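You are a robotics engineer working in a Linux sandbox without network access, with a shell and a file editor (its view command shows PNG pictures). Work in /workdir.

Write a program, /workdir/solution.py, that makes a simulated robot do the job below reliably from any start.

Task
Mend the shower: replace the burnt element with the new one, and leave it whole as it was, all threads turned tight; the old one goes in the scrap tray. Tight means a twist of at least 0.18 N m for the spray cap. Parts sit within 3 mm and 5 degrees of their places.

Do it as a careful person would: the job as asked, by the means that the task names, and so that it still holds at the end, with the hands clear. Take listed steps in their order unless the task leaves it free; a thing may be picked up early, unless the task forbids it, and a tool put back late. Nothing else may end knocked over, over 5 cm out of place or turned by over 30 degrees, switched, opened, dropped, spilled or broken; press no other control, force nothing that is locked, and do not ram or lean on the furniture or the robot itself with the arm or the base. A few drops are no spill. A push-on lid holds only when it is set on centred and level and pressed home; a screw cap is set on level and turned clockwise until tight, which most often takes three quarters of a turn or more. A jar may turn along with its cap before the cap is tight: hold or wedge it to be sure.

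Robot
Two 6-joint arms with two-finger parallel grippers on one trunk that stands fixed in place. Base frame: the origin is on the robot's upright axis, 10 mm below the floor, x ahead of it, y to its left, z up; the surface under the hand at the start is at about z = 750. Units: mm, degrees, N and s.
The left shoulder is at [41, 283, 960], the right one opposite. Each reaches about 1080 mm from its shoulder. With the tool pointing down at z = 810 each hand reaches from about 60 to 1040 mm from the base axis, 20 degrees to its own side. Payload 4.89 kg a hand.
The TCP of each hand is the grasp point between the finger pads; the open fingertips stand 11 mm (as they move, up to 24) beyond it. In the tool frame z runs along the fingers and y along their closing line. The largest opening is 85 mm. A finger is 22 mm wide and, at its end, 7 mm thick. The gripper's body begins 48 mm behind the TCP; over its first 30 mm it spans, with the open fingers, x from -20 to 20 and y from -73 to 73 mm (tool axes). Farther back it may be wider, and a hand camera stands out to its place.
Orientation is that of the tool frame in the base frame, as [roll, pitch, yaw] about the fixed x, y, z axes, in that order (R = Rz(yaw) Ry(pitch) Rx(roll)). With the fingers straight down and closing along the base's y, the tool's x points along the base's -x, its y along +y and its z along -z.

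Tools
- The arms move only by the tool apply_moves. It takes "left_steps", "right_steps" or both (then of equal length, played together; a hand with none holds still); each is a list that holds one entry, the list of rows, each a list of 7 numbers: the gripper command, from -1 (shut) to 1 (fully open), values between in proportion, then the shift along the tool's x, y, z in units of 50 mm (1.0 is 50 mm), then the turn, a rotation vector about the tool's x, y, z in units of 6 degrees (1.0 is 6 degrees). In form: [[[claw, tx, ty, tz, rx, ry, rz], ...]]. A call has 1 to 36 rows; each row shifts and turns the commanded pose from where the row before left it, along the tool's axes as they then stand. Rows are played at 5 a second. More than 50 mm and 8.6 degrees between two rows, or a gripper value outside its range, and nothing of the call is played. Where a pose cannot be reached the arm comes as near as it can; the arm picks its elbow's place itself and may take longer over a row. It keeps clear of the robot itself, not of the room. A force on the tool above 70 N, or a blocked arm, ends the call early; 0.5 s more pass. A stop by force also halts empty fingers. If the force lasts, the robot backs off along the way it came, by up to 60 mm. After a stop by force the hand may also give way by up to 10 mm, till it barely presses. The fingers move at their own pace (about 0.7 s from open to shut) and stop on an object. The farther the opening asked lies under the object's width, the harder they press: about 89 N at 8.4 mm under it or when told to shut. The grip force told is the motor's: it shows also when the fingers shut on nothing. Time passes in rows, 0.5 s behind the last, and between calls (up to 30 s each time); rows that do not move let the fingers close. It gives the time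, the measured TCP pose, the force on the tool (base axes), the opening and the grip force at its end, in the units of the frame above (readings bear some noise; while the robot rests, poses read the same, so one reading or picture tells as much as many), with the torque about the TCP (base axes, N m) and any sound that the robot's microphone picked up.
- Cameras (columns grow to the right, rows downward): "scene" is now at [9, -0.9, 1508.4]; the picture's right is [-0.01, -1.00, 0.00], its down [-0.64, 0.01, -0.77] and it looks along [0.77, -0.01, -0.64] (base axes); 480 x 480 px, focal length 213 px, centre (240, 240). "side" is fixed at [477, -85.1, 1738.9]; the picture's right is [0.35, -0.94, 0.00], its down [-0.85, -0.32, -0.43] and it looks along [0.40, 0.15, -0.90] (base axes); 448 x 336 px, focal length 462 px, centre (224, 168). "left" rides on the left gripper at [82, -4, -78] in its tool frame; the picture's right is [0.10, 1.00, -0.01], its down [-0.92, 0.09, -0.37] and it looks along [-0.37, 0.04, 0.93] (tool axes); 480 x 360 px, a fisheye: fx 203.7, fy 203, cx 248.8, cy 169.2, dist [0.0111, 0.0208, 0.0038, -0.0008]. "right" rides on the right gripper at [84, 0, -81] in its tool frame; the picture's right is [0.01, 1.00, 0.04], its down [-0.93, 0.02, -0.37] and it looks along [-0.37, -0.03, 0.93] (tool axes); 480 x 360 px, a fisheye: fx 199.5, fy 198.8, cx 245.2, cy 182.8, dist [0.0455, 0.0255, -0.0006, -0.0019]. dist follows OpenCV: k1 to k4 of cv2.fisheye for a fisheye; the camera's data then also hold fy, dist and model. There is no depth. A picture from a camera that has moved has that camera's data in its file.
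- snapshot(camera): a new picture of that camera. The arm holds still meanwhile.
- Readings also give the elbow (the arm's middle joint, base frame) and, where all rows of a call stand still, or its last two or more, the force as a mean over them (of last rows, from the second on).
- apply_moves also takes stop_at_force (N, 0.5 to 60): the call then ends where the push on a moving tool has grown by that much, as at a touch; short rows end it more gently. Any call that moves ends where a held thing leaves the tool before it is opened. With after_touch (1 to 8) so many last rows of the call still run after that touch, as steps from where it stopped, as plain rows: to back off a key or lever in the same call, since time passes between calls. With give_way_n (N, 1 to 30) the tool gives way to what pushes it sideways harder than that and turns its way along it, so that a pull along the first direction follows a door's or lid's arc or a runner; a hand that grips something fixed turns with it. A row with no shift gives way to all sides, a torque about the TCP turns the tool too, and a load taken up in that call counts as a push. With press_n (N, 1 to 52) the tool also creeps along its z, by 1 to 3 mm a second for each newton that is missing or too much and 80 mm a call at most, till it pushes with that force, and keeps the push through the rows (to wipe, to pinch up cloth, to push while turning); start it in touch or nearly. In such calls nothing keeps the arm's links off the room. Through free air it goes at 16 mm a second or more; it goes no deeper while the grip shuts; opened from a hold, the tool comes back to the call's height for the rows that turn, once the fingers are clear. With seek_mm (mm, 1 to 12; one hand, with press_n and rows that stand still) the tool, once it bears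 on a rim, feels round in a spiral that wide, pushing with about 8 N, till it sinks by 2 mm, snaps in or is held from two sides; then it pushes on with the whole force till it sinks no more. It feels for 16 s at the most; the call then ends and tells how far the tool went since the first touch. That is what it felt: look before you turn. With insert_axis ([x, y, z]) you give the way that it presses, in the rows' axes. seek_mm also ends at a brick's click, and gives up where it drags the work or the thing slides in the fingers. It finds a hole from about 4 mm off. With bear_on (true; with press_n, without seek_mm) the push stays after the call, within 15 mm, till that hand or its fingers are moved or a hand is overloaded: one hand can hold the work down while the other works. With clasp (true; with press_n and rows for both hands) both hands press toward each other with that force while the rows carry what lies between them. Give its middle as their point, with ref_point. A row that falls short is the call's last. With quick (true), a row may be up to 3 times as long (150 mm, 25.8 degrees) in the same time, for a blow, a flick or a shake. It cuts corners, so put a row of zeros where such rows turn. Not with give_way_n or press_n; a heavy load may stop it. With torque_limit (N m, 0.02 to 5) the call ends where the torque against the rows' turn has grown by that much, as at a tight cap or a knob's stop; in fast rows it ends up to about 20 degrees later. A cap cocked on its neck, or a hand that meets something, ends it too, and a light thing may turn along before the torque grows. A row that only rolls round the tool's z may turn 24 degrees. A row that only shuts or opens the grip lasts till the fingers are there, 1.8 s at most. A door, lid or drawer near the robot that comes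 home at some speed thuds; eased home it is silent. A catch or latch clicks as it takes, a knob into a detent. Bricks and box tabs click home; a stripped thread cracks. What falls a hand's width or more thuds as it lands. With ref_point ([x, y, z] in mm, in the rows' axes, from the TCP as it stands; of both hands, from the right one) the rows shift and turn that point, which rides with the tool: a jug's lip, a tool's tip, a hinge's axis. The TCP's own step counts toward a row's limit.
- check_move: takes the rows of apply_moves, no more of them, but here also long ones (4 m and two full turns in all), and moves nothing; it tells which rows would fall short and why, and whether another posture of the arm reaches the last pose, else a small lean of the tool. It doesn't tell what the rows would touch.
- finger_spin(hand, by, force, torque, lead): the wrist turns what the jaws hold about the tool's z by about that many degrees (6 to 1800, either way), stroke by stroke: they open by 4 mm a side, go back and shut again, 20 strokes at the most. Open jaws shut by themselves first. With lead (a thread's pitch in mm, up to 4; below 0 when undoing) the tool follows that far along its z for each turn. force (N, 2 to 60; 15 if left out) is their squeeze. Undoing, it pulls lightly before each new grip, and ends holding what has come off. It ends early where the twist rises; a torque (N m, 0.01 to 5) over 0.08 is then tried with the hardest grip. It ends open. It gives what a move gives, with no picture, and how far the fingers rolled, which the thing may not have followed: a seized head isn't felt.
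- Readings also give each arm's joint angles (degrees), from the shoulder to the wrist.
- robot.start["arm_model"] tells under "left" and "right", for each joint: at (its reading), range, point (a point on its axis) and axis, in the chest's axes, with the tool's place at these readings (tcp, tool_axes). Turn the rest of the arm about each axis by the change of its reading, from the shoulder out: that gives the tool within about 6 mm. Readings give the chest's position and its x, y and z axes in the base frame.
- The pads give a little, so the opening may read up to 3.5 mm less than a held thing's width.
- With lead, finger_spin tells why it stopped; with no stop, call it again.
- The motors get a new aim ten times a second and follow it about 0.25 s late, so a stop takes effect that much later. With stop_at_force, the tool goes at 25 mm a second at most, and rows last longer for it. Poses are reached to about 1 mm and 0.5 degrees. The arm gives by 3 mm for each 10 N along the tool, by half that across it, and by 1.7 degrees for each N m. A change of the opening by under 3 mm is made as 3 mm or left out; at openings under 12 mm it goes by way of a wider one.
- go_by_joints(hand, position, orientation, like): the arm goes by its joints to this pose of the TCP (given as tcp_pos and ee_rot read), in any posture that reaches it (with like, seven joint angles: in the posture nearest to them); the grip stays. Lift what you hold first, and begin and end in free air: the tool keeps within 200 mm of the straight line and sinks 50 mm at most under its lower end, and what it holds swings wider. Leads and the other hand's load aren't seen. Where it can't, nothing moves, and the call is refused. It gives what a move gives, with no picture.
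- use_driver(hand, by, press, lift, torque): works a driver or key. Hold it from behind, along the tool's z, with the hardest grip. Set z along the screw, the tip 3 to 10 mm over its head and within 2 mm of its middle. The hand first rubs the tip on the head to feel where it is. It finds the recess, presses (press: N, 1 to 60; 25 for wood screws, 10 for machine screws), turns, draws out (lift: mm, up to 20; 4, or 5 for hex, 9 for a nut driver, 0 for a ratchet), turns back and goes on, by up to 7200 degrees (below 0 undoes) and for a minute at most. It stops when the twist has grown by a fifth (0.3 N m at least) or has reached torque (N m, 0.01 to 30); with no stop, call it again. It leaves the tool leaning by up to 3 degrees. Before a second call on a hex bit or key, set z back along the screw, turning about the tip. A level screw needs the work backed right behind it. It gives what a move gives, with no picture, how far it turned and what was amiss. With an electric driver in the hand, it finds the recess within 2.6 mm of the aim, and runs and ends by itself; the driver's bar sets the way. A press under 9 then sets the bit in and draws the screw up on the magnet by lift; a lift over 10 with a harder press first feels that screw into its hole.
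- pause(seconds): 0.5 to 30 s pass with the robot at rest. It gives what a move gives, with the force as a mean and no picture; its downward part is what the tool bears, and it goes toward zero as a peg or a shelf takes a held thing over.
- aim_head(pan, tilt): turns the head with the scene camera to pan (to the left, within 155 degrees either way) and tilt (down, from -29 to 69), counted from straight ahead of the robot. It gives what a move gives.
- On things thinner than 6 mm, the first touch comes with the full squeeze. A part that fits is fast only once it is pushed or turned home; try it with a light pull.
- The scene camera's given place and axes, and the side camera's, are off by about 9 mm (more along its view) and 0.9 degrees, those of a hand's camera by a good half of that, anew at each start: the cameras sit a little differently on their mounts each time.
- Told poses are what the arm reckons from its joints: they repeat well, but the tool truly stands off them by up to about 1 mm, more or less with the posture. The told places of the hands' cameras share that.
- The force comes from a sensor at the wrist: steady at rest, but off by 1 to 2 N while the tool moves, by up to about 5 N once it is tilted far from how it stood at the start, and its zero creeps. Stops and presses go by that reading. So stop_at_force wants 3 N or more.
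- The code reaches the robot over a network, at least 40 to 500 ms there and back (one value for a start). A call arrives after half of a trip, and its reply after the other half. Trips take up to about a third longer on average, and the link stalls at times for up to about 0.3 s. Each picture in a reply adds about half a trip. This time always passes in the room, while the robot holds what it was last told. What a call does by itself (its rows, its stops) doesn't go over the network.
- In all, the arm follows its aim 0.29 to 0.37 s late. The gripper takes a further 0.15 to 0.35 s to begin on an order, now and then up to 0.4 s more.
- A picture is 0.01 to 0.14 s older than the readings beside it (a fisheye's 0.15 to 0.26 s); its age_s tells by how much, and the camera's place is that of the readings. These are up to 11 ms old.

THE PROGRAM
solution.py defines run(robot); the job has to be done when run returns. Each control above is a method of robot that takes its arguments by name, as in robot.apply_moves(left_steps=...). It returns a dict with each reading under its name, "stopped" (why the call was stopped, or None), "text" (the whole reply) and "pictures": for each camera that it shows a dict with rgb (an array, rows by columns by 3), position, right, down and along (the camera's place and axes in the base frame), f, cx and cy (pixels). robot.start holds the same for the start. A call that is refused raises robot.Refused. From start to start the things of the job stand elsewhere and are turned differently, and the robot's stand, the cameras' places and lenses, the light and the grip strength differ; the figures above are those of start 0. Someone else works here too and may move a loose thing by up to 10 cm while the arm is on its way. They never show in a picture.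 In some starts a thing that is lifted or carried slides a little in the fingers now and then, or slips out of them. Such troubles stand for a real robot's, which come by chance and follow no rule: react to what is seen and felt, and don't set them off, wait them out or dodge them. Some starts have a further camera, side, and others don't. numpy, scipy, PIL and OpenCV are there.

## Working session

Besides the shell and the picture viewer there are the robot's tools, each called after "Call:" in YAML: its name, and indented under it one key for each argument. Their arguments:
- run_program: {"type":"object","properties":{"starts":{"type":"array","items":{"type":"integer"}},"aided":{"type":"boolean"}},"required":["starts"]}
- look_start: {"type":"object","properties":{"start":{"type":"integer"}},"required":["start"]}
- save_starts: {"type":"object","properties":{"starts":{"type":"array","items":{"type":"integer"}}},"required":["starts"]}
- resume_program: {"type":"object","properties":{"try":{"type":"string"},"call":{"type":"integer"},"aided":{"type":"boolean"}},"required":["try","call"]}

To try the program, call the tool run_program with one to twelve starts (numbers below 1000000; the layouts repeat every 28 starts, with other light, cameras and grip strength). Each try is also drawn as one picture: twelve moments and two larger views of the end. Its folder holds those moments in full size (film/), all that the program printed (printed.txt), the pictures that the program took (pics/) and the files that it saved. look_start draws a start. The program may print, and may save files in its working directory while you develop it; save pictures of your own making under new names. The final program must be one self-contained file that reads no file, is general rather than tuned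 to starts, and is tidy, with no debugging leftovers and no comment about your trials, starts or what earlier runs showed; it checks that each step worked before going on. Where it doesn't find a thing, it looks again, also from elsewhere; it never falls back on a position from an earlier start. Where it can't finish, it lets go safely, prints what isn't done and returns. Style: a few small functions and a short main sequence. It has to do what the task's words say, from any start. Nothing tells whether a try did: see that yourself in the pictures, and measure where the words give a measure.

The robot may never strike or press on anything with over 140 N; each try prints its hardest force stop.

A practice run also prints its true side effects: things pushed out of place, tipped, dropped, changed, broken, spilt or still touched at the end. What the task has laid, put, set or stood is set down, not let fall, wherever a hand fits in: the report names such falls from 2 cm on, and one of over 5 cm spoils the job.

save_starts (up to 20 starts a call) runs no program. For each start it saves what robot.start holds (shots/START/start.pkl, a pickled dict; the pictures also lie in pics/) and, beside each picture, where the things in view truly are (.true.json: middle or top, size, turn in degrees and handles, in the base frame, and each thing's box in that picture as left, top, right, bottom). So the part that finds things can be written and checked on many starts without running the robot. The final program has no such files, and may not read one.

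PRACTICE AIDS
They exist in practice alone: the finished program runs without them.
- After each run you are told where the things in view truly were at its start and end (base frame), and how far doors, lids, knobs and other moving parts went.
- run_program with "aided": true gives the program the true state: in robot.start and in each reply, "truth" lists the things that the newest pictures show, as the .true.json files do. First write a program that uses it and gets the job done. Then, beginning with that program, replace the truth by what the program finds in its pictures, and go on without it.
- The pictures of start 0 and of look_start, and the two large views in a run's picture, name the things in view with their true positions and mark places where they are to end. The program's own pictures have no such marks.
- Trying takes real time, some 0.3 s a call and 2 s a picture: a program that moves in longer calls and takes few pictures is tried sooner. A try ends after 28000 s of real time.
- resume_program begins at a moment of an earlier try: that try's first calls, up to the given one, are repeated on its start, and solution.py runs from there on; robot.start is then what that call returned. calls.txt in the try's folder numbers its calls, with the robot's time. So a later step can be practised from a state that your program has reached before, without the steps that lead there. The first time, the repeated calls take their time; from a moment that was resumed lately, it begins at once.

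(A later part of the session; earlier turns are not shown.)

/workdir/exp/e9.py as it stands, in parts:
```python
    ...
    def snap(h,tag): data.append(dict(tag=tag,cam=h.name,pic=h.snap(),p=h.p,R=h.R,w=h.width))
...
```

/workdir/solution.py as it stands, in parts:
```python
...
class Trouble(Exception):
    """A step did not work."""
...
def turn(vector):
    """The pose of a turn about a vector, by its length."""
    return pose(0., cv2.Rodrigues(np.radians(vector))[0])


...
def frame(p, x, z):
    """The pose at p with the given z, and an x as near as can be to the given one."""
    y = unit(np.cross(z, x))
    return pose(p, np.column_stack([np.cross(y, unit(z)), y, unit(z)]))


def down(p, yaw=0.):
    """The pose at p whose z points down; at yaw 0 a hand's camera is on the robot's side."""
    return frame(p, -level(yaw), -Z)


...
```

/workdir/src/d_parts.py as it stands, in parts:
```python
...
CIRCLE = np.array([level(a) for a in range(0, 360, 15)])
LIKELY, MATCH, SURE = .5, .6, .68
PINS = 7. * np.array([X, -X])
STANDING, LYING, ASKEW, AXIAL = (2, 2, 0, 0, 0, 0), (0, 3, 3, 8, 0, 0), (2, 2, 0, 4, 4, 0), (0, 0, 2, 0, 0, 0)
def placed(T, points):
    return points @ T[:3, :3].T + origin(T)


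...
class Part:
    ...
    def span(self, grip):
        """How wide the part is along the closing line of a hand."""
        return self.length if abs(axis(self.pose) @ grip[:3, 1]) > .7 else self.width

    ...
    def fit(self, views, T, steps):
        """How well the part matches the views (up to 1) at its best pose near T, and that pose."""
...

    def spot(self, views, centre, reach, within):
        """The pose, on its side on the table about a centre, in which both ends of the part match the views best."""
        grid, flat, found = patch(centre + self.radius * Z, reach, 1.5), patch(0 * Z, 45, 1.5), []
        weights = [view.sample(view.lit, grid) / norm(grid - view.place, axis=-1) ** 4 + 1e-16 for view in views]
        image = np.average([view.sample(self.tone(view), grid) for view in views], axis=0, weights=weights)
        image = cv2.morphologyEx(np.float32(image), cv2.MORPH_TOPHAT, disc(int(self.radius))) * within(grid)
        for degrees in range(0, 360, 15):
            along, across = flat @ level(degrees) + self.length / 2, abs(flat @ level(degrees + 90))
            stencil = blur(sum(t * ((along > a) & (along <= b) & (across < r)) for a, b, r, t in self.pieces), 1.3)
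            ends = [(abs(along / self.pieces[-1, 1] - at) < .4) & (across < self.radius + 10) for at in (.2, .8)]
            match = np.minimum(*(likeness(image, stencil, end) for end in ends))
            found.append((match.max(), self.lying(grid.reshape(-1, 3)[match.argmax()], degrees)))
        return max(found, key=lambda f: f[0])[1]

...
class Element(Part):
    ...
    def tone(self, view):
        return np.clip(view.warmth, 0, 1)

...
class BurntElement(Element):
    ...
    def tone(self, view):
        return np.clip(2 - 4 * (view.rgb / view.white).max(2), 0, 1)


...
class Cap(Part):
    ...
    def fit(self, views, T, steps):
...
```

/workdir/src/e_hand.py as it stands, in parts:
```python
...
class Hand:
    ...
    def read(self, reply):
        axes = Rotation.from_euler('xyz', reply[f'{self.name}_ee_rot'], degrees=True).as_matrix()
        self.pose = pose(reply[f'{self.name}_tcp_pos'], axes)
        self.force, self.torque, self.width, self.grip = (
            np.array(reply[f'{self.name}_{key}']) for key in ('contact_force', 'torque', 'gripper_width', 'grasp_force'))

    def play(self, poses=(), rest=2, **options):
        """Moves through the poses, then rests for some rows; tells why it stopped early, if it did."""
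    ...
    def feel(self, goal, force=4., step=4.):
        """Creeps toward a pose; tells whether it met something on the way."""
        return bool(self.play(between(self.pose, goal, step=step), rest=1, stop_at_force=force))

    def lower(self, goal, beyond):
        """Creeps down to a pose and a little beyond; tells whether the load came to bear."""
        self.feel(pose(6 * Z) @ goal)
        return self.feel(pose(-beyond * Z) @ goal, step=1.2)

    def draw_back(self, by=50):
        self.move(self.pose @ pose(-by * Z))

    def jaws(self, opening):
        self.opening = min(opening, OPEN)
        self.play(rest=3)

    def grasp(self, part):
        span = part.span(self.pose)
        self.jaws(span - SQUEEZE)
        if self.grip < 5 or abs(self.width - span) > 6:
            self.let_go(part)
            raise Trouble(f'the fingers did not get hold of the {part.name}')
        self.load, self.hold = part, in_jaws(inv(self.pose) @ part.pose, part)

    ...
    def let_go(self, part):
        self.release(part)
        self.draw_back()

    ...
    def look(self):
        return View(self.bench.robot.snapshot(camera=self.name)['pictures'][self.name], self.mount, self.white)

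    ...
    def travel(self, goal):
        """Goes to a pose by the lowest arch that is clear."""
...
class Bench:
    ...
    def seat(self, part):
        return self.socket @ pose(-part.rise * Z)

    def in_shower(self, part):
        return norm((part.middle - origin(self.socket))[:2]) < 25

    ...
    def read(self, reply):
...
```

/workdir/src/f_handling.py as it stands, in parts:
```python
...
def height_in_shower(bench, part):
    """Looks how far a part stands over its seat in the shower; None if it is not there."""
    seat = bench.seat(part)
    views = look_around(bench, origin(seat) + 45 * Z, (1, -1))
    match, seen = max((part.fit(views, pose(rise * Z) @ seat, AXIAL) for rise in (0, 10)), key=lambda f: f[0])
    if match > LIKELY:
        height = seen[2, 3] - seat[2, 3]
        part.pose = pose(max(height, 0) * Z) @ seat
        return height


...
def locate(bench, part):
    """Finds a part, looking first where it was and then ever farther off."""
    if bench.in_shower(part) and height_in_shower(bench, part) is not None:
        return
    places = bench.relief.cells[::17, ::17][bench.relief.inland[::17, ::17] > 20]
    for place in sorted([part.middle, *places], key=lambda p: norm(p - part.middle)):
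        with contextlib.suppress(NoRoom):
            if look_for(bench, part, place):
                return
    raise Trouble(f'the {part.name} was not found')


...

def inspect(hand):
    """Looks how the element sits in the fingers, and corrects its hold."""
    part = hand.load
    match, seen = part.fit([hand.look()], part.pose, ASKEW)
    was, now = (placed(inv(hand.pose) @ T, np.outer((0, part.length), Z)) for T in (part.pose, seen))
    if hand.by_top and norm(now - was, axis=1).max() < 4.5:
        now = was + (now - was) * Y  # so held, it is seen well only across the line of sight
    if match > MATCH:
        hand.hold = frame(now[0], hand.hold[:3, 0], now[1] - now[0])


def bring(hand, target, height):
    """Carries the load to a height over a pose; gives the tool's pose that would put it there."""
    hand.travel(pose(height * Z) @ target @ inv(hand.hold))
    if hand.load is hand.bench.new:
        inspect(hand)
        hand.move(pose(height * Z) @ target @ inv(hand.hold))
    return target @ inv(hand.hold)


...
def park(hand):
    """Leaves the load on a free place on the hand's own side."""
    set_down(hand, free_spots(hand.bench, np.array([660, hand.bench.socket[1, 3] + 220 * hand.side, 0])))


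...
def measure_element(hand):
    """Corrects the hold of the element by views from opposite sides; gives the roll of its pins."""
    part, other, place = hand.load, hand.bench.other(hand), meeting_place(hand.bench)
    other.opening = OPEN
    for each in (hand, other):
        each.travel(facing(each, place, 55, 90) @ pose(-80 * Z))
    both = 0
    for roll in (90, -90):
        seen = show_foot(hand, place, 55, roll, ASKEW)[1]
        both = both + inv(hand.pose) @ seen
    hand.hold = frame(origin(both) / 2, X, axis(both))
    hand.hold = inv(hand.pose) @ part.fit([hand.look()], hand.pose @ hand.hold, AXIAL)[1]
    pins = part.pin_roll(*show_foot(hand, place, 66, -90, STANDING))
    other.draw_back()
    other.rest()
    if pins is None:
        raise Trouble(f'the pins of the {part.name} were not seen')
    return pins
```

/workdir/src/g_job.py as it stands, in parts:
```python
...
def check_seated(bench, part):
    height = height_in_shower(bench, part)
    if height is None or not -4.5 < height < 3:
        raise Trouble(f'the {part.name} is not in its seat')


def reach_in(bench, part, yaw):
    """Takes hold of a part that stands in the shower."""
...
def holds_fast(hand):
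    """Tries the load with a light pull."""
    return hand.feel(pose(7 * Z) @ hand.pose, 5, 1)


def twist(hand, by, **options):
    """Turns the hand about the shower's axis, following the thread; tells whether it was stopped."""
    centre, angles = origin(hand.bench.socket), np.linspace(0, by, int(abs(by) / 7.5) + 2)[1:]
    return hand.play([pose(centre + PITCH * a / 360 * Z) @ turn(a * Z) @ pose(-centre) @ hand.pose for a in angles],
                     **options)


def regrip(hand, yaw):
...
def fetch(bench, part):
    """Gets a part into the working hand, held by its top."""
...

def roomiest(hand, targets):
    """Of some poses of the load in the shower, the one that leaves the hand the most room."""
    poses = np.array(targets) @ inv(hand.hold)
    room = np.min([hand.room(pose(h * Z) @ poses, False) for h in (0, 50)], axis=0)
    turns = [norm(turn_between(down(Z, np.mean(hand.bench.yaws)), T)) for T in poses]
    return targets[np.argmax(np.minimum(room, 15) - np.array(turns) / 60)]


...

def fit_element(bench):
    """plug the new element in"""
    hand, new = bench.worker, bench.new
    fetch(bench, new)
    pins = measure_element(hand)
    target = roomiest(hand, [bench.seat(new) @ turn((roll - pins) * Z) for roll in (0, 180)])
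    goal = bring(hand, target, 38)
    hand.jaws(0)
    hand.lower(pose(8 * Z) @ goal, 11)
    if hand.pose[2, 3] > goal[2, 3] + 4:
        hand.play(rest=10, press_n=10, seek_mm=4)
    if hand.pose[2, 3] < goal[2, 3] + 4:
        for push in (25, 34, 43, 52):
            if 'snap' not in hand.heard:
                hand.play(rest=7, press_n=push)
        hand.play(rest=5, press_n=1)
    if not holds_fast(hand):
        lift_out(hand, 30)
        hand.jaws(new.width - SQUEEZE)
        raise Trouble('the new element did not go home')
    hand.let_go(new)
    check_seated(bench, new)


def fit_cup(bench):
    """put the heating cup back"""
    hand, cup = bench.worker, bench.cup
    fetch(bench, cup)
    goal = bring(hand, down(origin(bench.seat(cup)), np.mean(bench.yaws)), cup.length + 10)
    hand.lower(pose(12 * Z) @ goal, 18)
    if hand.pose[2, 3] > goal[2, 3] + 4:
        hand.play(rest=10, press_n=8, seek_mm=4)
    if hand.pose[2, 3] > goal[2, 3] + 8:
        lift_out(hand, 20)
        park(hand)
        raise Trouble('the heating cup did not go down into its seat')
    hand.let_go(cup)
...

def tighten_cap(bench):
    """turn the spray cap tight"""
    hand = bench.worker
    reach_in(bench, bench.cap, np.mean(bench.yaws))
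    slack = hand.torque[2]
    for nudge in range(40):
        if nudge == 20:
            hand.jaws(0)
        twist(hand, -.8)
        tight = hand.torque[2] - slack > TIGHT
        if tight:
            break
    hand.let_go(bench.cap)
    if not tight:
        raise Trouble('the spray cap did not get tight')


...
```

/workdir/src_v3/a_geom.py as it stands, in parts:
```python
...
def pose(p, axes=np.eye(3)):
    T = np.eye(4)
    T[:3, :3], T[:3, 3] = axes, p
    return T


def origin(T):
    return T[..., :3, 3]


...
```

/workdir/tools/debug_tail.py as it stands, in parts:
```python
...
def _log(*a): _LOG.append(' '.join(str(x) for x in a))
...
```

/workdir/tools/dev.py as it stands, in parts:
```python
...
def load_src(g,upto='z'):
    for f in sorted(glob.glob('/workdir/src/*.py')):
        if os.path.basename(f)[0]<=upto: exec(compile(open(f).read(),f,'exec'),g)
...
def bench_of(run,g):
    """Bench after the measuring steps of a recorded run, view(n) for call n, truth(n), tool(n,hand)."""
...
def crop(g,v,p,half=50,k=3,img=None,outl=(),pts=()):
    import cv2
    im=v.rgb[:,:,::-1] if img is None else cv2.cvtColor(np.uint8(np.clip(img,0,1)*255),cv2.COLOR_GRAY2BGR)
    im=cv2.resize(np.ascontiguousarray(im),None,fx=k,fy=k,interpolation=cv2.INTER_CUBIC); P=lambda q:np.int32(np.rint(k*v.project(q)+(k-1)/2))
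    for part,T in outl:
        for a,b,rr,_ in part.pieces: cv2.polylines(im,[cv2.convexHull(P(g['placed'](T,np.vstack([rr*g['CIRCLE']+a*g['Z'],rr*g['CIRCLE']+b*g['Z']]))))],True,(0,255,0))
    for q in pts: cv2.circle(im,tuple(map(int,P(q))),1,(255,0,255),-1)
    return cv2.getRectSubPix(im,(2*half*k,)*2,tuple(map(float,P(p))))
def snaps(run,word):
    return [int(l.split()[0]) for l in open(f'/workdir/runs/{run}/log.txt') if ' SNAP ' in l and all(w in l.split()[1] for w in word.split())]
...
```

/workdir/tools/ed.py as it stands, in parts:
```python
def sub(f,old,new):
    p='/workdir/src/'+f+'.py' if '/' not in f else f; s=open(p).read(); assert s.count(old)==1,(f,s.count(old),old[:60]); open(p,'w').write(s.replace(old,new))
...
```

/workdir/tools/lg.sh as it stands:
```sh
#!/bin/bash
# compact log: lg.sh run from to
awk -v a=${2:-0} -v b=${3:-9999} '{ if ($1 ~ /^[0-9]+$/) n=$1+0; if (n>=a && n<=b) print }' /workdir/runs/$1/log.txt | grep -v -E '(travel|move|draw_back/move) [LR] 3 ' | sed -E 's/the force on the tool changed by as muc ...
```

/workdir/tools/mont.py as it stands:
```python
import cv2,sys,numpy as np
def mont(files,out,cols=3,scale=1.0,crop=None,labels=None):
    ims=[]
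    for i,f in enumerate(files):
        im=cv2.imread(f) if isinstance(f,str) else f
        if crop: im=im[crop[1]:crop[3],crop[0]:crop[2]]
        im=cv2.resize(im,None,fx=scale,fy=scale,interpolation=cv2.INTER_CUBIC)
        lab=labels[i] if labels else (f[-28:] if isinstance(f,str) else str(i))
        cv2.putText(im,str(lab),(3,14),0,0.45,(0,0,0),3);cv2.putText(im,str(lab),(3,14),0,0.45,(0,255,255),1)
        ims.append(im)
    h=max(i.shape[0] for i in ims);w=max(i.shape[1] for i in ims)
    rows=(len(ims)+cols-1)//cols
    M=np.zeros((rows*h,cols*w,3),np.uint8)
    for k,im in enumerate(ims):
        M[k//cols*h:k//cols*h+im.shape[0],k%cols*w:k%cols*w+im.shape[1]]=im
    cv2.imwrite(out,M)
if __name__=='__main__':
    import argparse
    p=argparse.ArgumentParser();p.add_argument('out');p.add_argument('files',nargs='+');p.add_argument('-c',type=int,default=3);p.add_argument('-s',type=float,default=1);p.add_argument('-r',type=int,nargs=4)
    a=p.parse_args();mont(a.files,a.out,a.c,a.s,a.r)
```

```bash
cd /workdir && for s in 34 37; do grep -E -B2 '> height_in_shower burnt' runs/022_start$s/log.txt | grep -v '^--' | sed -E 's/ +/ /g; s/\[ /[/g; s/ax\[[^]]*\]//' | cut -c1-100; done; echo; grep -hE -B1 '> height_in_shower burnt' runs/02*/log.txt | grep 'fit burnt' | awk '{printf "%s ", $5}'; echo; tools/lg.sh 022_start34 396 414 175 | grep -vE 'SNAP|/move'; grep -E 'SNAP' runs/022_start34/log.txt | grep 'fit_element/bring/inspect' | sed -E 's/heating.*new ele/new/; s/spray.*//'; grep fit_socket runs/022_start34/log.txt
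```

```text
 > fit burnt element 0.49 mid [849.5 -147.7 818.2]  d [0. 0. 6.1] [0. 0. 0.]
 > fit burnt element 0.49 mid [849.5 -147.7 818.2]  d [0. 0. 16.1] [0. 0. 0.]
 > height_in_shower burnt element None
 > fit burnt element 0.51 mid [849.5 -147.7 818.7]  d [0. 0. 5.7] [0. 0. 0.]
 > fit burnt element 0.51 mid [849.5 -147.7 818.7]  d [0. 0. 15.7] [0. 0. 0.]
 > height_in_shower burnt element -5.65625
 > fit burnt element 0.47 mid [901.5 -140.7 827.9]  d [0. 0. 4.] [0. 0. 0.]
 > fit burnt element 0.47 mid [901.5 -140.7 827.9]  d [0. 0. 14.] [0. 0. 0.]
 > height_in_shower burnt element None
 > fit burnt element 0.47 mid [901.5 -140.7 827.7]  d [0. 0. 4.2] [0. 0. 0.]
 > fit burnt element 0.47 mid [901.5 -140.7 827.7]  d [0. 0. 14.2] [0. 0. 0.]
 > height_in_shower burnt element None
 > fit burnt element 0.55 mid [901.5 -140.7 827.2]  d [0. 0. 4.7] [0. 0. 0.]
 > fit burnt element 0.55 mid [901.5 -140.7 827.2]  d [0. 0. 14.7] [0. 0. 0.]
 > height_in_shower burnt element -4.71875

0.65 0.67 0.62 0.54 0.55 0.67 0.68 0.65 0.66 0.69 0.68 0.65 0.63 0.67 0.65 0.56 0.66 0.52 0.57 0.65 0.64 0.62 0.68 0.49 0.51 0.63 0.47 0.47 0.55 0.66 0.67 0.68 0.66 0.62 
398 t1042 fit_element/measure_element/rest/travel L 18 [480.3 400.2 1125.5] [-179.8 -0.1 179.9] F [-0.3 0.9 0.3] Tz 0.0 w 84.9 g 0.1 
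 > measure_element [-0.3 -0.7 10. ] ax[-2.6 2.6 86.3] roll 78.73999197265304
400 t1048 fit_element/bring/travel R 18 [850.3 -146.2 899.1] [-177.4 -2.4 155.3] F [1.3 -0.3 2.4] Tz 0.0 w 22.1 g 23.6 
 > fit new element 0.83 mid [850.5 -147.8 861.8] ax[-0.4 -0.8 -89.1] d [-1. -0.1 0. ] [0.9 0.2 -0. ]
 > inspect [-0.3 -0.4 10. ] ax[-2.6 1.7 86.9]
405 t1055 fit_element/jaws R 3 [849.9 -146.2 898.3] [-178.2 -2.5 155.5] F [1.4 -0.5 1.8] Tz 0.0 w 22.1 g 36.4 
406 t1058 fit_element/lower/feel R 7 {'saf': 4.0} [850.3 -147.1 874.7] [-178.6 -2.8 155.5] F [1.6 -0.4 1.8] Tz 0.01 w 22.1 g 36.2 
407 t1062 fit_element/lower/feel R 16 {'saf': 4.0} [849.8 -147.3 860.5] [-178.1 -2.5 155.4] F [1.4 -0.5 3.2] Tz 0.01 w 22.1 g 36.1 STOP row 16 force 
408 t1064 fit_element R 7 {'press_n': 25} [849.9 -146.8 859.9] [-178.5 -2.1 155.4] F [-0.9 -1.3 25.2] Tz -0.01 w 22.1 g 36.3 
409 t1066 fit_element R 7 {'press_n': 34} [850.4 -147.1 853.6] [-178.6 -1.9 155.5] F [-0.6 -1.1 30.5] Tz 0.01 w 21.6 g 35.7 
 !! SLID new element right [-1.9 -0.1 36.9] 1 -> [-1. -0.2 30.6] 1 at 409 fit_element
410 t1069 fit_element R 7 {'press_n': 43} [849.8 -146.6 839.2] [-179.2 -1.6 155.6] F [-1.5 0.1 40.7] Tz 0.05 w 21.2 g 34.2 
 !! SLID new element right [-1. -0.2 30.6] 1 -> [-0.8 -0.1 16.2] 1 at 410 fit_element
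411 t1071 fit_element R 7 {'press_n': 52} [849.7 -146.7 839. ] [-179.3 -1.4 155.6] F [-5. -0.9 51.5] Tz 0.07 w 21.2 g 34.0 
412 t1073 fit_element R 5 {'press_n': 1} [849.5 -146.9 839.5] [-178.4 -2.3 155.5] F [5.5 0.7 1.1] Tz 0.05 w 21.2 g 34.0 
413 t1076 fit_element/holds_fast/feel R 9 {'saf': 5} [849.2 -147.2 847.3] [-178.2 -2.6 155.5] F [1.6 -0.4 1.8] Tz -0.01 w 21.2 g 34.0 
414 t1081 fit_element/lift_out/feel R 21 {'saf': 30} [849.2 -148.1 907.3] [-178.2 -2.6 155.5] F [1.4 -0.6 1.7] Tz -0.01 w 21.2 g 34.3 
402 fit_element/bring/inspect SNAP right newme [850, -148, 862] y78 t1; 
441 fit_element/bring/inspect SNAP right newme [842, -154, 866] y-98 t16; 
481 fit_element/bring/inspect SNAP right newme [850, -148, 861] y80 t1; 
   > fit_socket 0.929 [ 849.5 -147.6  803.8] ax[  0.   0. -90.] hd 77 guess [ 849.5 -147.7  805. ] ax[ -0.  -0. -90.]
```

```bash
cd /workdir && for f in runs/022*/log.txt; do grep -E "heard: snap" $f | sed -E "s/.*press_n.: ([0-9]+).* g ([0-9]+).*/\1(g\2)/" | tr '\n' ' '; done; echo; grep -hE 'scrap_burnt/take_up/take_out/lift_out' runs/02*/log.txt runs/018*/log.txt | sed -E "s/.* g ([0-9]+).*/\1/" | sort -n | tr '\n' ' '; echo; tools/lg.sh 022_start34 484 493 175 | grep -vE 'SNAP|/move'; cat > /tmp/b.py <<'E'
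import sys,glob; sys.path.insert(0,'tools')
from dev import *
from mont import mont
g={}; load_src(g); globals().update({k:v for k,v in g.items() if k[0]!='_'}); I=[];J=[]
for run in ('022_start34','022_start37','022_start28'):
    b,view,truth,tool=bench_of(run,g); p=BurntElement(b.size); T=b.socket@pose(-p.rise*Z)
    for n in snaps(run,'scrap_burnt height_in_shower')[:2]:
        v=view(n); c=origin(T@p.to_middle); I.append(crop(g,v,c,45,2)); J.append(crop(g,v,c,45,2,img=p.tone(v),outl=[(p,T)]))
mont(I+J,'v/a.png',6)
E
python3 /tmp/b.py
```

```text
52(g47) 43(g59) 10(g63) 52(g53) 52(g34) 34(g39) 25(g33) 25(g91) 25(g91) 25(g74) 43(g79) 
29 33 34 35 37 39 40 42 46 47 51 52 53 56 58 59 59 60 63 66 73 74 76 78 79 80 84 89 92 93 94 
484 t1232 fit_element/jaws R 3 [847.5 -146.6 870.5] [179.8 0.7 162. ] F [1.8 -0.1 1.4] Tz 0.01 w 21.2 g 35.9 
485 t1235 fit_element/lower/feel R 8 {'saf': 4.0} [847.8 -147.2 846.7] [179.2 0.9 162. ] F [1.5 -0.4 1.5] Tz 0.02 w 21.2 g 35.7 
486 t1238 fit_element/lower/feel R 16 {'saf': 4.0} [848. -147.2 839.9] [179.5 1.1 161.6] F [1.7 -0.2 1.9] Tz 0.02 w 21.2 g 35.8 STOP row 10 force 
487 t1255 fit_element R 10 {'press_n': 10, 'seek_mm': 4} [844.4 -149. 839.7] [177.2 1.1 158.3] F [0.1 4.8 8.9] Tz 0.0 w 21.2 g 35.5 ['the right tool went since the first touch
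488 t1256 fit_element/holds_fast/feel R 9 {'saf': 5} [844.3 -148.9 839.7] [177.3 1.2 158.3] F [1.9 3.9 2.2] Tz 0.03 w 21.2 g 35.1 STOP row 3 force 
489 t1259 fit_element/let_go/release/jaws R 3 [844.3 -148.9 839.7] [177.3 1.2 158.3] F [2.2 0.1 1.3] Tz 0.02 w 38.0 g 0.1 
492 t1267 fit_element/check_seated/height_in_shower/look_around/travel R 18 [849.8 -146.8 896.4] [179.6 0.4 -90.2] F [1.5 -0.5 1.8] Tz 0.01 w 85.1 g 0.1 
```

View /workdir/v/a.png

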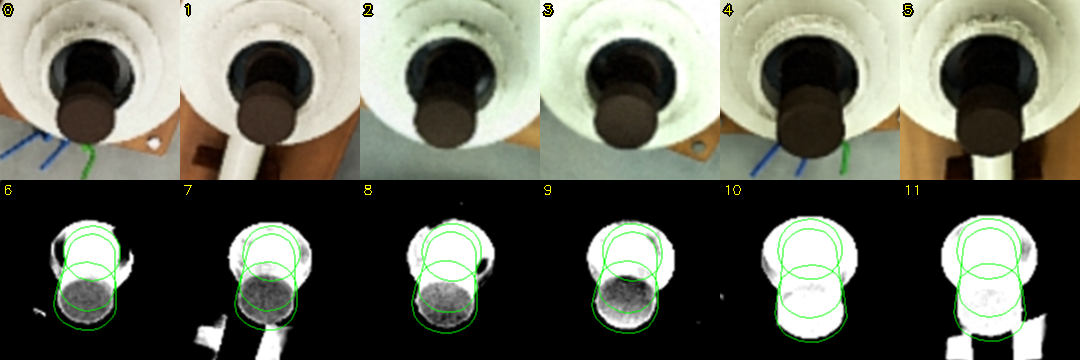

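```bash
cd /workdir
sed -i 's/\.fell\b/.astray/g' src/*.py && python3 - <<'E'
import sys; sys.path.insert(0,'tools')
from ed import *
span('src/g_job.py','def fit_element(','def tighten_cap','''def fit_element(bench):
    """plug the new element in"""
    hand, new = bench.worker, bench.new
    fetch(bench, new)
    pins = measure_element(hand)
    set_in(hand, roomiest(hand, [bench.seat(new) @ turn((roll - pins) * Z) for roll in (0, 180)]), 38)
    press_home(bench, new)
    reach_in(bench, new, np.mean(bench.yaws))
    if not holds_fast(hand):
        lift_out(hand, 30)
        raise Trouble('the new element did not go home')
    hand.let_go(new)


def fit_cup(bench):
    """put the heating cup back"""
    fetch(bench, bench.cup)
    set_in(bench.worker, down(origin(bench.seat(bench.cup)), np.mean(bench.yaws)), bench.cup.length + 10)


def fit_cap(bench):
    """screw the spray cap on"""
    hand, cap, (first, last) = bench.worker, bench.cap, bench.yaws
    fetch(bench, cap)
    goal = bring(hand, down(origin(bench.seat(cap)), last), cap.length + 10)
    hand.lower(pose(12 * Z) @ goal, 18)
    check_depth(hand, goal, 30)
    for _ in range(0, 1500, last - first):
        if twist(hand, first - last, press_n=5, torque_limit=.3):
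            break
        regrip(hand, last)
    hand.let_go(cap)
    check_seated(bench, cap)


''')
sub('src/g_job.py','''def roomiest(''','''def check_depth(hand, goal, tolerance):
    """If the load has stopped too far over its goal, it goes back on the table to be taken anew."""
    part = hand.load
    if hand.pose[2, 3] > goal[2, 3] + tolerance:
        lift_out(hand, 30)
        park(hand)
        raise Trouble(f'the {part.name} did not go down into its seat')


def set_in(hand, target, height):
    """Lowers the load from a height into its seat, feeling round for it if need be, and lets go."""
    part, goal = hand.load, bring(hand, target, height)
    hand.lower(pose(10 * Z) @ goal, 24)
    if hand.pose[2, 3] > goal[2, 3] + 4:
        hand.play(rest=10, press_n=8, seek_mm=4)
    check_depth(hand, goal, 6)
    hand.let_go(part)
    check_seated(hand.bench, part)


def press_home(bench, part):
    """Pushes on a part in the shower with the shut fingers, ever harder until it snaps in."""
    hand, top = bench.worker, down(origin(bench.seat(part)), np.mean(bench.yaws))
    hand.jaws(0)
    hand.travel(top @ pose(-34 * Z))
    for push in (30, 45, 58):
        hand.feel(top, push, 1)
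        if 'snap' in hand.heard:
            break
    hand.draw_back(20)


def roomiest(''')
sub('src/g_job.py','''    height = height_in_shower(bench, part)
    if height is None or not -4.5 < height < 3:
        raise Trouble(f'the {part.name} is not in its seat')
''','''    height = height_in_shower(bench, part)
    part.astray = height is None or not -4.5 < height < 3
    if part.astray:
        raise Trouble(f'the {part.name} is not in its seat')
''')
sub('src/f_handling.py','''    if bench.in_shower(part) and height_in_shower(bench, part) is not None:
''','''    if bench.in_shower(part) and (not part.astray or height_in_shower(bench, part) is not None):
''')
sub('src/f_handling.py','''    match, seen = max((part.fit(views, pose(rise * Z) @ seat, AXIAL) for rise in (0, 10)), key=lambda f: f[0])
    if match > LIKELY:
''','''    match, seen = part.fit_along(views, seat, (0, -10))
    if match > FAINT:
''')
span('src/f_handling.py','def inspect(','def bring','''def inspect(hand):
    """Looks how the element sits in the fingers, and corrects its hold.

    Held by its top, it is seen well only along its axis and across the line of sight."""
    part, view = hand.load, hand.look()
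    guess = part.fit_along([view], part.pose, (-10, 0, 10))[1] if hand.by_top else part.pose
    match, seen = part.fit([view], guess, ASKEW)
    was, now = (placed(inv(hand.pose) @ T, np.outer((0, part.length), Z)) for T in (guess, seen))
    top, foot = was + (now - was) * (Y if hand.by_top else 1)
    if match > MATCH:
        hand.hold = frame(top, hand.hold[:3, 0], foot - top)


''')
sub('src/f_handling.py','''    both = 0
''','''    inspect(hand)
    both = 0
''')
sub('src/f_handling.py','''    hand.hold = inv(hand.pose) @ part.fit([hand.look()], hand.pose @ hand.hold, AXIAL)[1]
''','''    inspect(hand)
''')
sub('src/f_handling.py','''    part, view = hand.load, hand.look()
    guess = part.fit_along([view], part.pose, (-10, 0, 10))[1] if hand.by_top else part.pose
''','''    part, view, guess = hand.load, hand.look(), hand.pose @ hand.hold
    if hand.by_top:
        guess = part.fit_along([view], guess, (-10, 0, 10))[1]
''')
sub('src/d_parts.py','LIKELY, MATCH, SURE = .5, .6, .68','FAINT, LIKELY, MATCH, SURE = .4, .5, .6, .68')
sub('src/d_parts.py','''    def spot(self, views''','''    def fit_along(self, views, T, shifts):
        """The same along the part's axis only, beginning at several shifts."""
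        return max((self.fit(views, T @ pose(shift * Z), AXIAL) for shift in shifts), key=lambda f: f[0])

    def spot(self, views''')
sub('src/e_hand.py','''            self.let_go(part)
            raise Trouble(f'the fingers did not get hold''','''            part.astray = True
            self.let_go(part)
            raise Trouble(f'the fingers did not get hold''')
E
grep -n "key=lambda f: f\[0\]" src/*.py | wc -l; cat > exp/x2.py <<'E'

_lift = lift_out
def lift_out(hand, force):
    if hand.load is hand.bench.burnt:
        F = []; z0 = hand.pose[2, 3]
        for _ in range(24):
            r = hand.bench.robot.apply_moves(**{f'{hand.name}_steps': [[[-1, 0, 0, -.02, 0, 0, 0], [-1, 0, 0, 0, 0, 0, 0]]]}); hand.bench.read(r)
            F.append(-hand.force[2])
            if 'pop' in r['text']: break
            z = hand.pose[2, 3]
        _log('PULL max %.0f grip %.0f moved %.1f' % (max(F), hand.grip, z - z0))
    _lift(hand, force)
E
tools/build.sh; cat src/*.py exp/x2.py tools/debug_tail.py > solution.py
```

```text
6
1608 solution.py
```

Call:
run_program:
  starts: [34,43,44,47,49,50,51,53,54,55]
  aided: true

```text
start 34: the program ran to its end; ended at 745 s after 299 calls; force stops 0; side effects: none; picture: runs/023_start34/film.png
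truly, at the start (base frame, mm): new element middle [739.0, -205.0, 746.0], turned 129.0 degrees; spray cap middle [849.0, -148.0, 834.0], turned 45.0 degrees; scrap top [902.0, 110.0, 738.0], turned -94.0 degrees; hand torch middle [705.0, 213.0, 817.0], turned 161.0 degrees; spray bottle middle [669.0, -429.0, 869.0], turned -138.0 degrees; wooden block middle [814.0, -415.0, 743.0], turned -71.0 degrees
truly, at the end (base frame, mm): heating cup middle [849.0, -148.0, 830.0], turned -104.0 degrees; new element middle [849.0, -148.0, 822.0], turned 77.0 degrees; spray cap middle [849.0, -148.0, 833.0], turned 59.0 degrees; burnt element middle [903.0, 120.0, 750.0], turned 88.0 degrees; scrap top [902.0, 110.0, 738.0], turned -94.0 degrees; spray bottle middle [669.0, -429.0, 869.0], turned -138.0 degrees; hand torch middle [705.0, 213.0, 817.0], turned 161.0 degrees
The shower is mended.
calls 299 real 586 s cpu 29 s

start 43: the program ran to its end; ended at 822 s after 337 calls; force stops 0; side effects: none; picture: runs/023_start43/film.png
truly, at the start (base frame, mm): new element middle [765.0, -324.0, 757.0], turned -124.0 degrees; spray cap middle [830.0, -20.0, 842.0], turned -7.0 degrees; scrap top [869.0, 273.0, 749.0], turned -104.0 degrees; wooden block middle [763.0, -242.0, 773.0], turned 138.0 degrees
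truly, at the end (base frame, mm): new element middle [830.0, -20.0, 832.0], turned 84.0 degrees; spray cap middle [830.0, -20.0, 842.0], turned 76.0 degrees; burnt element middle [863.0, 264.0, 761.0], turned 114.0 degrees; scrap top [869.0, 273.0, 749.0], turned -104.0 degrees
The shower is mended.
calls 337 real 625 s cpu 31 s

start 44: the program ran to its end; ended at 702 s after 318 calls; force stops 0; side effects: none; picture: runs/023_start44/film.png
truly, at the start (base frame, mm): new element middle [809.0, -4.0, 758.0], turned -95.0 degrees; spray cap middle [856.0, 224.0, 855.0], turned 27.0 degrees; scrap top [801.0, 475.0, 749.0], turned -89.0 degrees; dish soap bottle middle [594.0, 352.0, 843.0], turned 177.0 degrees; hair cream tub middle [678.0, 155.0, 821.0], turned 116.0 degrees
truly, at the end (base frame, mm): new element middle [856.0, 224.0, 842.0], turned -77.0 degrees; spray cap middle [856.0, 224.0, 854.0], turned 10.0 degrees; burnt element middle [804.0, 470.0, 762.0], turned 173.0 degrees; scrap top [801.0, 475.0, 749.0], turned -89.0 degrees; dish soap bottle middle [594.0, 352.0, 843.0], turned 177.0 degrees; hair cream tub middle [678.0, 155.0, 821.0], turned 116.0 degrees
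The shower is mended.
calls 318 real 557 s cpu 31 s

start 47: the program ran to its end; ended at 733 s after 307 calls; force stops 1, the hardest at 72 N; side effects: none; picture: runs/023_start47/film.png
truly, at the start (base frame, mm): new element middle [730.0, -275.0, 745.0], turned -96.0 degrees; spray cap middle [841.0, -122.0, 832.0], turned 56.0 degrees; scrap top [870.0, 167.0, 738.0], turned -84.0 degrees; glued pipe middle [629.0, 176.0, 789.0], turned -43.0 degrees; scrap tray middle [870.0, 167.0, 750.0], turned -84.0 degrees; wooden block middle [840.0, -378.0, 757.0], turned -88.0 degrees
truly, at the end (base frame, mm): heating cup middle [842.0, -122.0, 827.0], turned -98.0 degrees; new element middle [841.0, -122.0, 820.0], turned 82.0 degrees; spray cap middle [841.0, -122.0, 831.0], turned -16.0 degrees; burnt element middle [875.0, 168.0, 750.0], turned 131.0 degrees; scrap top [870.0, 167.0, 738.0], turned -84.0 degrees; glued pipe middle [629.0, 176.0, 789.0], turned -43.0 degrees
The shower is mended.
calls 307 real 560 s cpu 30 s

start 49: the program ran to its end; ended at 768 s after 354 calls; force stops 0; side effects: none; picture: runs/023_start49/film.png
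truly, at the start (base frame, mm): new element middle [875.0, -392.0, 744.0], turned -47.0 degrees; spray cap middle [885.0, -190.0, 831.0], turned -99.0 degrees; scrap top [936.0, 72.0, 736.0], turned -114.0 degrees; dish soap bottle middle [708.0, -56.0, 829.0], turned -45.0 degrees; wooden block middle [858.0, -465.0, 741.0], turned -124.0 degrees; glued pipe middle [924.0, -595.0, 787.0], turned -156.0 degrees
truly, at the end (base frame, mm): heating cup middle [885.0, -190.0, 827.0], turned -99.0 degrees; new element middle [885.0, -190.0, 820.0], turned 82.0 degrees; spray cap middle [885.0, -190.0, 831.0], turned -26.0 degrees; burnt element middle [934.0, 64.0, 748.0], turned 170.0 degrees; scrap top [936.0, 72.0, 736.0], turned -114.0 degrees
Trying to plug the new element in: the pins of the new element were not seen.
The shower is mended.
calls 354 real 596 s cpu 32 s

start 50: the program ran to its end; ended at 729 s after 313 calls; force stops 1, the hardest at 71 N; side effects: none; picture: runs/023_start50/film.png
truly, at the start (base frame, mm): new element middle [731.0, -201.0, 757.0], turned 155.0 degrees; spray cap middle [832.0, -25.0, 853.0], turned -91.0 degrees; scrap top [850.0, 220.0, 747.0], turned -78.0 degrees; spray bottle middle [718.0, 432.0, 878.0], turned -74.0 degrees
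truly, at the end (base frame, mm): heating cup middle [833.0, -25.0, 849.0], turned -91.0 degrees; new element middle [832.0, -25.0, 841.0], turned 88.0 degrees; spray cap middle [832.0, -25.0, 853.0], turned -38.0 degrees; burnt element middle [855.0, 220.0, 761.0], turned 91.0 degrees; scrap top [850.0, 220.0, 747.0], turned -78.0 degrees; spray bottle middle [718.0, 432.0, 878.0], turned -74.0 degrees
The shower is mended.
calls 313 real 567 s cpu 30 s

start 51: the program ran to its end; ended at 796 s after 330 calls; force stops 1, the hardest at 72 N; side effects: none; picture: runs/023_start51/film.png
truly, at the start (base frame, mm): new element middle [784.0, -386.0, 761.0], turned 85.0 degrees; spray cap middle [844.0, -55.0, 860.0], turned 92.0 degrees; scrap top [858.0, 224.0, 751.0], turned -102.0 degrees; hand soap bottle middle [730.0, -260.0, 875.0], turned -160.0 degrees; dish soap bottle middle [652.0, 268.0, 845.0], turned 26.0 degrees
truly, at the end (base frame, mm): heating cup middle [844.0, -55.0, 855.0], turned -121.0 degrees; new element middle [844.0, -55.0, 846.0], turned 85.0 degrees; spray cap middle [844.0, -55.0, 859.0], turned 119.0 degrees; burnt element middle [845.0, 242.0, 765.0], turned 131.0 degrees; scrap top [858.0, 224.0, 751.0], turned -102.0 degrees; dish soap bottle middle [652.0, 268.0, 845.0], turned 26.0 degrees; hand soap bottle middle [730.0, -260.0, 875.0], turned -160.0 degrees
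Trying to lift the heating cup off: the heating cup slipped out of the fingers.
The shower is mended.
calls 330 real 600 s cpu 31 s

start 53: the program ran to its end; ended at 748 s after 322 calls; force stops 0; side effects: none; picture: runs/023_start53/film.png
truly, at the start (base frame, mm): new element middle [765.0, -380.0, 743.0], turned 112.0 degrees; spray cap middle [838.0, -166.0, 839.0], turned -96.0 degrees; scrap top [852.0, 93.0, 734.0], turned -87.0 degrees; hair cream tub middle [619.0, -536.0, 806.0], turned -57.0 degrees
truly, at the end (base frame, mm): heating cup middle [838.0, -165.0, 835.0], turned -97.0 degrees; new element middle [838.0, -166.0, 826.0], turned -94.0 degrees; spray cap middle [838.0, -166.0, 839.0], turned 96.0 degrees; burnt element middle [859.0, 90.0, 747.0], turned 90.0 degrees; scrap top [852.0, 94.0, 734.0], turned -87.0 degrees; hair cream tub middle [619.0, -536.0, 806.0], turned -57.0 degrees
Trying to plug the new element in: the new element is no longer where it was.
The shower is mended.
calls 322 real 570 s cpu 31 s

start 54: the program ran to its end; ended at 1180 s after 493 calls; force stops 0; side effects: none; picture: runs/023_start54/film.png
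truly, at the start (base frame, mm): new element middle [791.0, -49.0, 756.0], turned 19.0 degrees; spray cap middle [839.0, 151.0, 843.0], turned 13.0 degrees; scrap top [758.0, 397.0, 748.0], turned -68.0 degrees; tallow tub middle [848.0, -251.0, 840.0], turned -106.0 degrees; scrap tray middle [758.0, 397.0, 758.0], turned -68.0 degrees; glued pipe middle [702.0, 156.0, 799.0], turned -148.0 degrees
truly, at the end (base frame, mm): new element middle [839.0, 151.0, 831.0], turned -76.0 degrees; spray cap middle [839.0, 151.0, 842.0], turned 85.0 degrees; burnt element middle [767.0, 395.0, 760.0], turned -168.0 degrees; scrap top [758.0, 397.0, 748.0], turned -68.0 degrees
Trying to plug the new element in: the new element is not in its seat.
The shower is mended.
calls 493 real 850 s cpu 43 s

start 55: the program ran to its end; ended at 947 s after 269 calls; force stops 0; side effects: none; picture: runs/023_start55/film.png
truly, at the start (base frame, mm): new element middle [816.0, -355.0, 742.0], turned 102.0 degrees; spray cap middle [827.0, -102.0, 829.0], turned 147.0 degrees; scrap top [862.0, 185.0, 735.0], turned -76.0 degrees; hand torch middle [658.0, 320.0, 814.0], turned -129.0 degrees; tallow tub middle [603.0, -444.0, 826.0], turned 39.0 degrees; cotton pad pack middle [821.0, 446.0, 823.0], turned 27.0 degrees
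truly, at the end (base frame, mm): heating cup middle [630.0, 40.0, 757.0], turned -95.0 degrees; new element middle [816.0, -355.0, 742.0], turned 102.0 degrees; spray cap middle [600.0, -110.0, 760.0], turned 27.0 degrees; burnt element middle [636.0, -264.0, 743.0], turned 71.0 degrees; scrap top [862.0, 185.0, 735.0], turned -76.0 degrees; tallow tub middle [603.0, -444.0, 826.0], turned 39.0 degrees; hand torch middle [658.0, 320.0, 814.0], turned -129.0 degrees
Trying to pull the burnt element out and lay it in the scrap tray: the burnt element did not come to rest where it should.
Trying to pull the burnt element out and lay it in the scrap tray: the right camera cannot get over the place.
Trying to pull the burnt element out and lay it in the scrap tray: the burnt element did not come to rest where it should.
Trying to pull the burnt element out and lay it in the scrap tray: the burnt element did not come to rest where it should.
Trying to pull the burnt element out and lay it in the scrap tray: the burnt element did not come to rest where it should.
Trying to pull the burnt element out and lay it in the scrap tray: the burnt element did not come to rest where it should.
Trying to pull the burnt element out and lay it in the scrap tray: the burnt element did not come to rest where it should.
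Trying to pull the burnt element out and lay it in the scrap tray: the burnt element did not come to rest where it should.
Not done: pull the burnt element out and lay it in the scrap tray, find the socket's holes, plug the new element in, put the heating cup back, screw the spray cap on, turn the spray cap tight
calls 269 real 760 s cpu 26 s
```

```bash
cd /workdir && cat > tools/sm.sh <<'E'
#!/bin/bash
# per-run summary: snap, final torque, troubles
cd /workdir; for f in runs/$1*/log.txt; do echo -n "$(echo $f | sed -E 's/.*start([0-9]+).*/\1/'): snap@$(grep 'heard.*snap' $f | sed -E "s/.*\{'[a-z_]+': ([0-9]+).*/\1/" | tr '\n' ',') Tz$(grep 'tighten_cap/twist' $f | tail -1 | sed -E 's/.*Tz ([-0-9.]+).*/\1/') $(grep -h PULL $f); "; done; echo
grep -E '!!|TROUBLE|Error' runs/$1*/log.txt | sed -E 's/runs.[0-9]+_start//; s/.log.txt//; s/ +/ /g; s/\[ /[/g' | uniq -c | sed -E 's/^ +1 //' | cut -c1-170
E
chmod +x tools/sm.sh; tools/sm.sh 023; grep press_home runs/023_start47/log.txt | sed -E 's/ +/ /g; s/\[ /[/g' | cut -c1-270
```

```text
34: snap@45, Tz0.5 PULL max 10 grip 36 moved 0.1; 43: snap@30, Tz0.78 PULL max 1 grip 76 moved 0.0; 44: snap@30, Tz0.95 PULL max 20 grip 36 moved 0.0; 47: snap@102 t258 scrap_burnt/take_up/take_out/lift_out R 2  [ 841.7 -122.2  859.4] [179.9   0.  179.7] F [-0.6  0.   0.3] Tz 0.0 w 21.3 g 73.4  ['heard: snap'],4, Tz0.57 PULL max 0 grip 73 moved 0.3; 49: snap@30, Tz0.83 PULL max 17 grip 63 moved 0.0; 50: snap@58, Tz0.72 PULL max 17 grip 69 moved 0.1; 51: snap@58, Tz0.59 PULL max 9 grip 32 moved 0.0; 53: snap@45, Tz0.87 PULL max 26 grip 79 moved 0.0; 54: snap@102 t263 scrap_burnt/take_up/take_out/lift_out L 2  [838.  151.2 869.7] [-179.7    0.1 -179.7] F [ 0.9 -1.9  0.2] Tz -0.01 w 21.6 g 35.5  ['heard: snap'],30, Tz0.9 PULL max 2 grip 36 moved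 0.2; 55: snap@ Tz PULL max 1 grip 55 moved 23.8; 
49:TROUBLE fit_element/measure_element the pins of the new element were not seen
51:TROUBLE remove_cup/put_aside/park/set_down/bring/travel/read the heating cup slipped out of the fingers
53: !! MOVED new element base [765. -380. 743.] 92 -> [703. -385. 743.] 92 at 146 fit_element/fetch/take_up/pick/travel
53:TROUBLE fit_element/fetch/take_up/pick the new element is no longer where it was
54: !! MOVED new element base [891. 356. 756.] 92 -> [866. 555. 756.] 92 at 197 fit_element/set_in/let_go/draw_back/move
54: !! MOVED new element base [866. 555. 756.] 92 -> [874. 588. 756.] 92 at 198 fit_element/set_in/let_go/draw_back/move
54:TROUBLE fit_element/set_in/check_seated the new element is not in its seat
54: !! SLID new element right [-2. 0.4 13.5] 92 -> [3.8 0.4 21.6] 45 at 337 fit_element/fetch/hand_over/bring/travel
55:TROUBLE scrap_burnt/set_down the burnt element did not come to rest where it should
55:TROUBLE scrap_burnt/look_at_tray/look_at the right camera cannot get over the place
      6 55:TROUBLE scrap_burnt/set_down the burnt element did not come to rest where it should
202 t469 fit_element/press_home/jaws R 3 [841.1 -122.1 892.6] [179.8 -0.1 90.1] F [-0.8 -0.7 0.3] Tz 0.0 w 0.0 g 61.3 
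203 t473 fit_element/press_home/travel R 16 [841.3 -122.1 880.5] [-180. 0.1 180. ] F [-0.7 -0.5 0.3] Tz 0.04 w 0.0 g 61.9 
204 t474 fit_element/press_home/travel R 3 [840.9 -122.3 881.7] [-180. 0.1 180. ] F [-0.8 -0.6 0.5] Tz 0.03 w 0.0 g 61.7 
205 t481 fit_element/press_home/feel R 36 {'stop_at_force': 30} [841.3 -122.2 870.8] [-180. 0.1 180. ] F [-1.1 -0.4 2.8] Tz 0.0 w 0.0 g 66.8 STOP row 29 (right hand): the force on the tool changed by as much as was asked; the commanded pose now lies on the row's line, a
206 t487 fit_element/press_home/feel R 25 {'stop_at_force': 45} [841.4 -122.1 870.6] [179.9 0.3 -180. ] F [-7.1 -3. 44.4] Tz 0.0 w 0.0 g 66.6 
207 t491 fit_element/press_home/feel R 25 {'stop_at_force': 58} [841.9 -121.9 870.7] [-180. 0.2 -180. ] F [-3.3 -0.8 5.6] Tz 0.02 w 0.0 g 61.3 STOP row 17 (right hand): the force on the tool passed its limit at 72 N (the readings are from after the stop); the commanded 
208 t492 fit_element/press_home/draw_back/move R 3 [842.7 -121.6 888.4] [179.9 0.5 180. ] F [0. -0.6 0.3] Tz -0.01 w 0.0 g 61.4 
209 t494 fit_element/press_home/draw_back/move R 3 [842.1 -122.5 890.5] [-180. 0. 180.] F [0. -0.7 0.3] Tz -0.01 w 0.0 g 61.0 
```

```bash
cd /workdir && f() { tools/lg.sh $1 $2 $3 200 | grep -vE 'SNAP' | sed -E 's/ t[0-9]+ [a-z_/]*\/([a-z_]+\/[a-z_]+) / \1 /'; }; f 023_start47 99 105; f 023_start47 190 192;  f 023_start47 213 217; echo; f 023_start55 104 113; echo; f 023_start54 190 198
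```

```text
100 grasp/jaws R 3 [841.7 -122.2 859.1] [179.8 0. 179.7] F [-0.3 -0.2 0.2] Tz 0.01 w 21.3 g 30.0 ['heard: pop']
101 take_out/jaws R 3 [841.7 -122.2 859.1] [179.9 0. 179.7] F [-0.5 -0.2 -0.1] Tz 0.01 w 21.3 g 73.3 
102 take_out/lift_out R 2 [841.7 -122.2 859.4] [179.9 0. 179.7] F [-0.6 0. 0.3] Tz 0.0 w 21.3 g 73.4 ['heard: snap']
103 take_out/lift_out R 2 [841.3 -122. 862.2] [179.8 0. 179.7] F [0.2 -0.4 -0.5] Tz 0.0 w 21.3 g 73.4 ['heard: pop']
PULL max 0 grip 73 moved 0.3
104 lift_out/feel R 16 {'saf': 60} [841. -122. 902.5] [179.8 0. 179.7] F [-0.1 0. 0. ] Tz 0.0 w 21.3 g 73.5 
105 take_out/jaws R 3 [841.2 -121.9 902.6] [179.8 0. 179.7] F [-0.3 0.2 -0.2] Tz 0.0 w 21.3 g 33.3 
191 lower/feel R 7 {'saf': 4.0} [840.8 -125.5 874.7] [178.7 -2.1 105.1] F [-0.3 -1.1 0.1] Tz 0.04 w 21.6 g 30.1 
192 lower/feel R 27 {'saf': 4.0} [841.1 -125. 857.5] [179. -2.2 105. ] F [0.9 -0.2 -1.9] Tz -0.01 w 21.6 g 30.1 STOP row 17 force ['heard: snap']
215 grasp/jaws R 3 [841.1 -121.8 857.7] [179.7 -0.3 -180. ] F [-0.1 0. 0.4] Tz 0.01 w 21.3 g 28.6 
216 holds_fast/feel R 9 {'saf': 5} [841.1 -121.8 857.7] [179.8 -0.3 -180. ] F [-0.8 -0.2 0.1] Tz 0.0 w 21.3 g 28.1 STOP row 5 force 
217 release/jaws R 3 [841.1 -121.8 857.8] [179.8 -0.3 -180. ] F [-0.2 -0.1 0.2] Tz 0.01 w 37.2 g 0.1 

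104 take_out/lift_out R 2 [826.7 -102.8 856.7] [179.6 0.2 180. ] F [0. 0.5 0.2] Tz 0.01 w 21.3 g 55.3 
105 take_out/lift_out R 2 [826.7 -102.6 857.6] [179.6 0.2 180. ] F [0.3 0.5 0.3] Tz 0.0 w 21.3 g 55.6 
106 take_out/lift_out R 2 [826.8 -102.7 858.7] [179.6 0.2 180. ] F [0.1 0.2 0. ] Tz 0.0 w 21.3 g 55.1 
107 take_out/lift_out R 2 [826.7 -102.7 859.7] [179.6 0.2 180. ] F [0.1 0.5 0.1] Tz 0.0 w 21.3 g 55.6 
108 take_out/lift_out R 2 [826.7 -102.7 860.4] [179.6 0.2 180. ] F [0.3 0.6 0.1] Tz -0.02 w 21.3 g 55.1 
109 take_out/lift_out R 2 [826.7 -102.5 861.4] [179.6 0.2 180. ] F [0.1 0.4 0. ] Tz -0.01 w 21.3 g 55.4 
110 take_out/lift_out R 2 [826.5 -102.6 862.7] [179.6 0.2 180. ] F [0.3 0.7 0. ] Tz 0.01 w 21.3 g 55.0 
111 take_out/lift_out R 2 [826.6 -102.9 863.5] [179.6 0.2 180. ] F [0.5 0.5 -0.3] Tz 0.0 w 21.3 g 55.1 
112 take_out/lift_out R 2 [826.7 -102.8 864.3] [179.6 0.2 180. ] F [0.4 0.3 -0.6] Tz -0.01 w 21.3 g 55.3 
113 take_out/lift_out R 2 [826.8 -102.6 865.3] [179.6 0.2 180. ] F [0.8 0.2 -0.4] Tz 0.0 w 21.3 g 54.9 

 > fit new element 0.79 mid [839.2 151.2 868.3] ax[-0.3 -0.2 -89.7] d [-0. 0. 11.9] [0. 0. 0.]
 > fit new element 0.79 mid [839.2 151.2 868.3] ax[-0.3 -0.2 -89.7] d [-0. 0. 1.9] [0. 0. 0.]
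 > fit new element 0.79 mid [839.2 151.2 868.3] ax[-0.3 -0.2 -89.7] d [-0. 0. -8.1] [0. 0. 0.]
 > fit new element 0.80 mid [839.3 151.3 868.3] ax[-1.2 -1.8 -87.8] d [-0.2 0.1 0. ] [1.3 1.3 -0. ]
 > inspect [-1.8 1.3 12. ] ax[-1.2 0.2 88.8]
193 lower/feel L 7 {'saf': 4.0} [837.2 150. 886.7] [-179.9 -1.4 -163.6] F [0.7 -0.5 -0.3] Tz 0.02 w 22.1 g 17.0 
194 lower/feel L 26 {'saf': 4.0} [837.1 149.4 877.2] [-179.9 -1.4 -163.6] F [0.3 -0.2 0.9] Tz 0.0 w 22.1 g 17.9 STOP row 12 force 
195 t477 fit_element/set_in L 10 {'press_n': 8, 'seek_mm': 4} [838.9 154.3 875. ] [180. -1.3 -164. ] F [-2.1 1.9 7.7] Tz 0.0 w 21.6 g 18.0 ['the left tool went since the first touch: [1.9, 4.6, -2.2]'
196 release/jaws L 3 [838.8 154.3 875. ] [179.9 -1.3 -164.1] F [0.2 -0.3 0.1] Tz 0.0 w 37.5 g 0.0 
197 draw_back/move L 4 [840.9 154.7 920.2] [-179.6 -1.3 -163.6] F [0.1 -0.3 -0.1] Tz -0.01 w 37.5 g 0.0 
 !! MOVED new element base [891. 356. 756.] 92 -> [866. 555. 756.] 92 at 197 fit_element/set_in/let_go/draw_back/move
 !! MOVED new element base [866. 555. 756.] 92 -> [874. 588. 756.] 92 at 198 fit_element/set_in/let_go/draw_back/move
```

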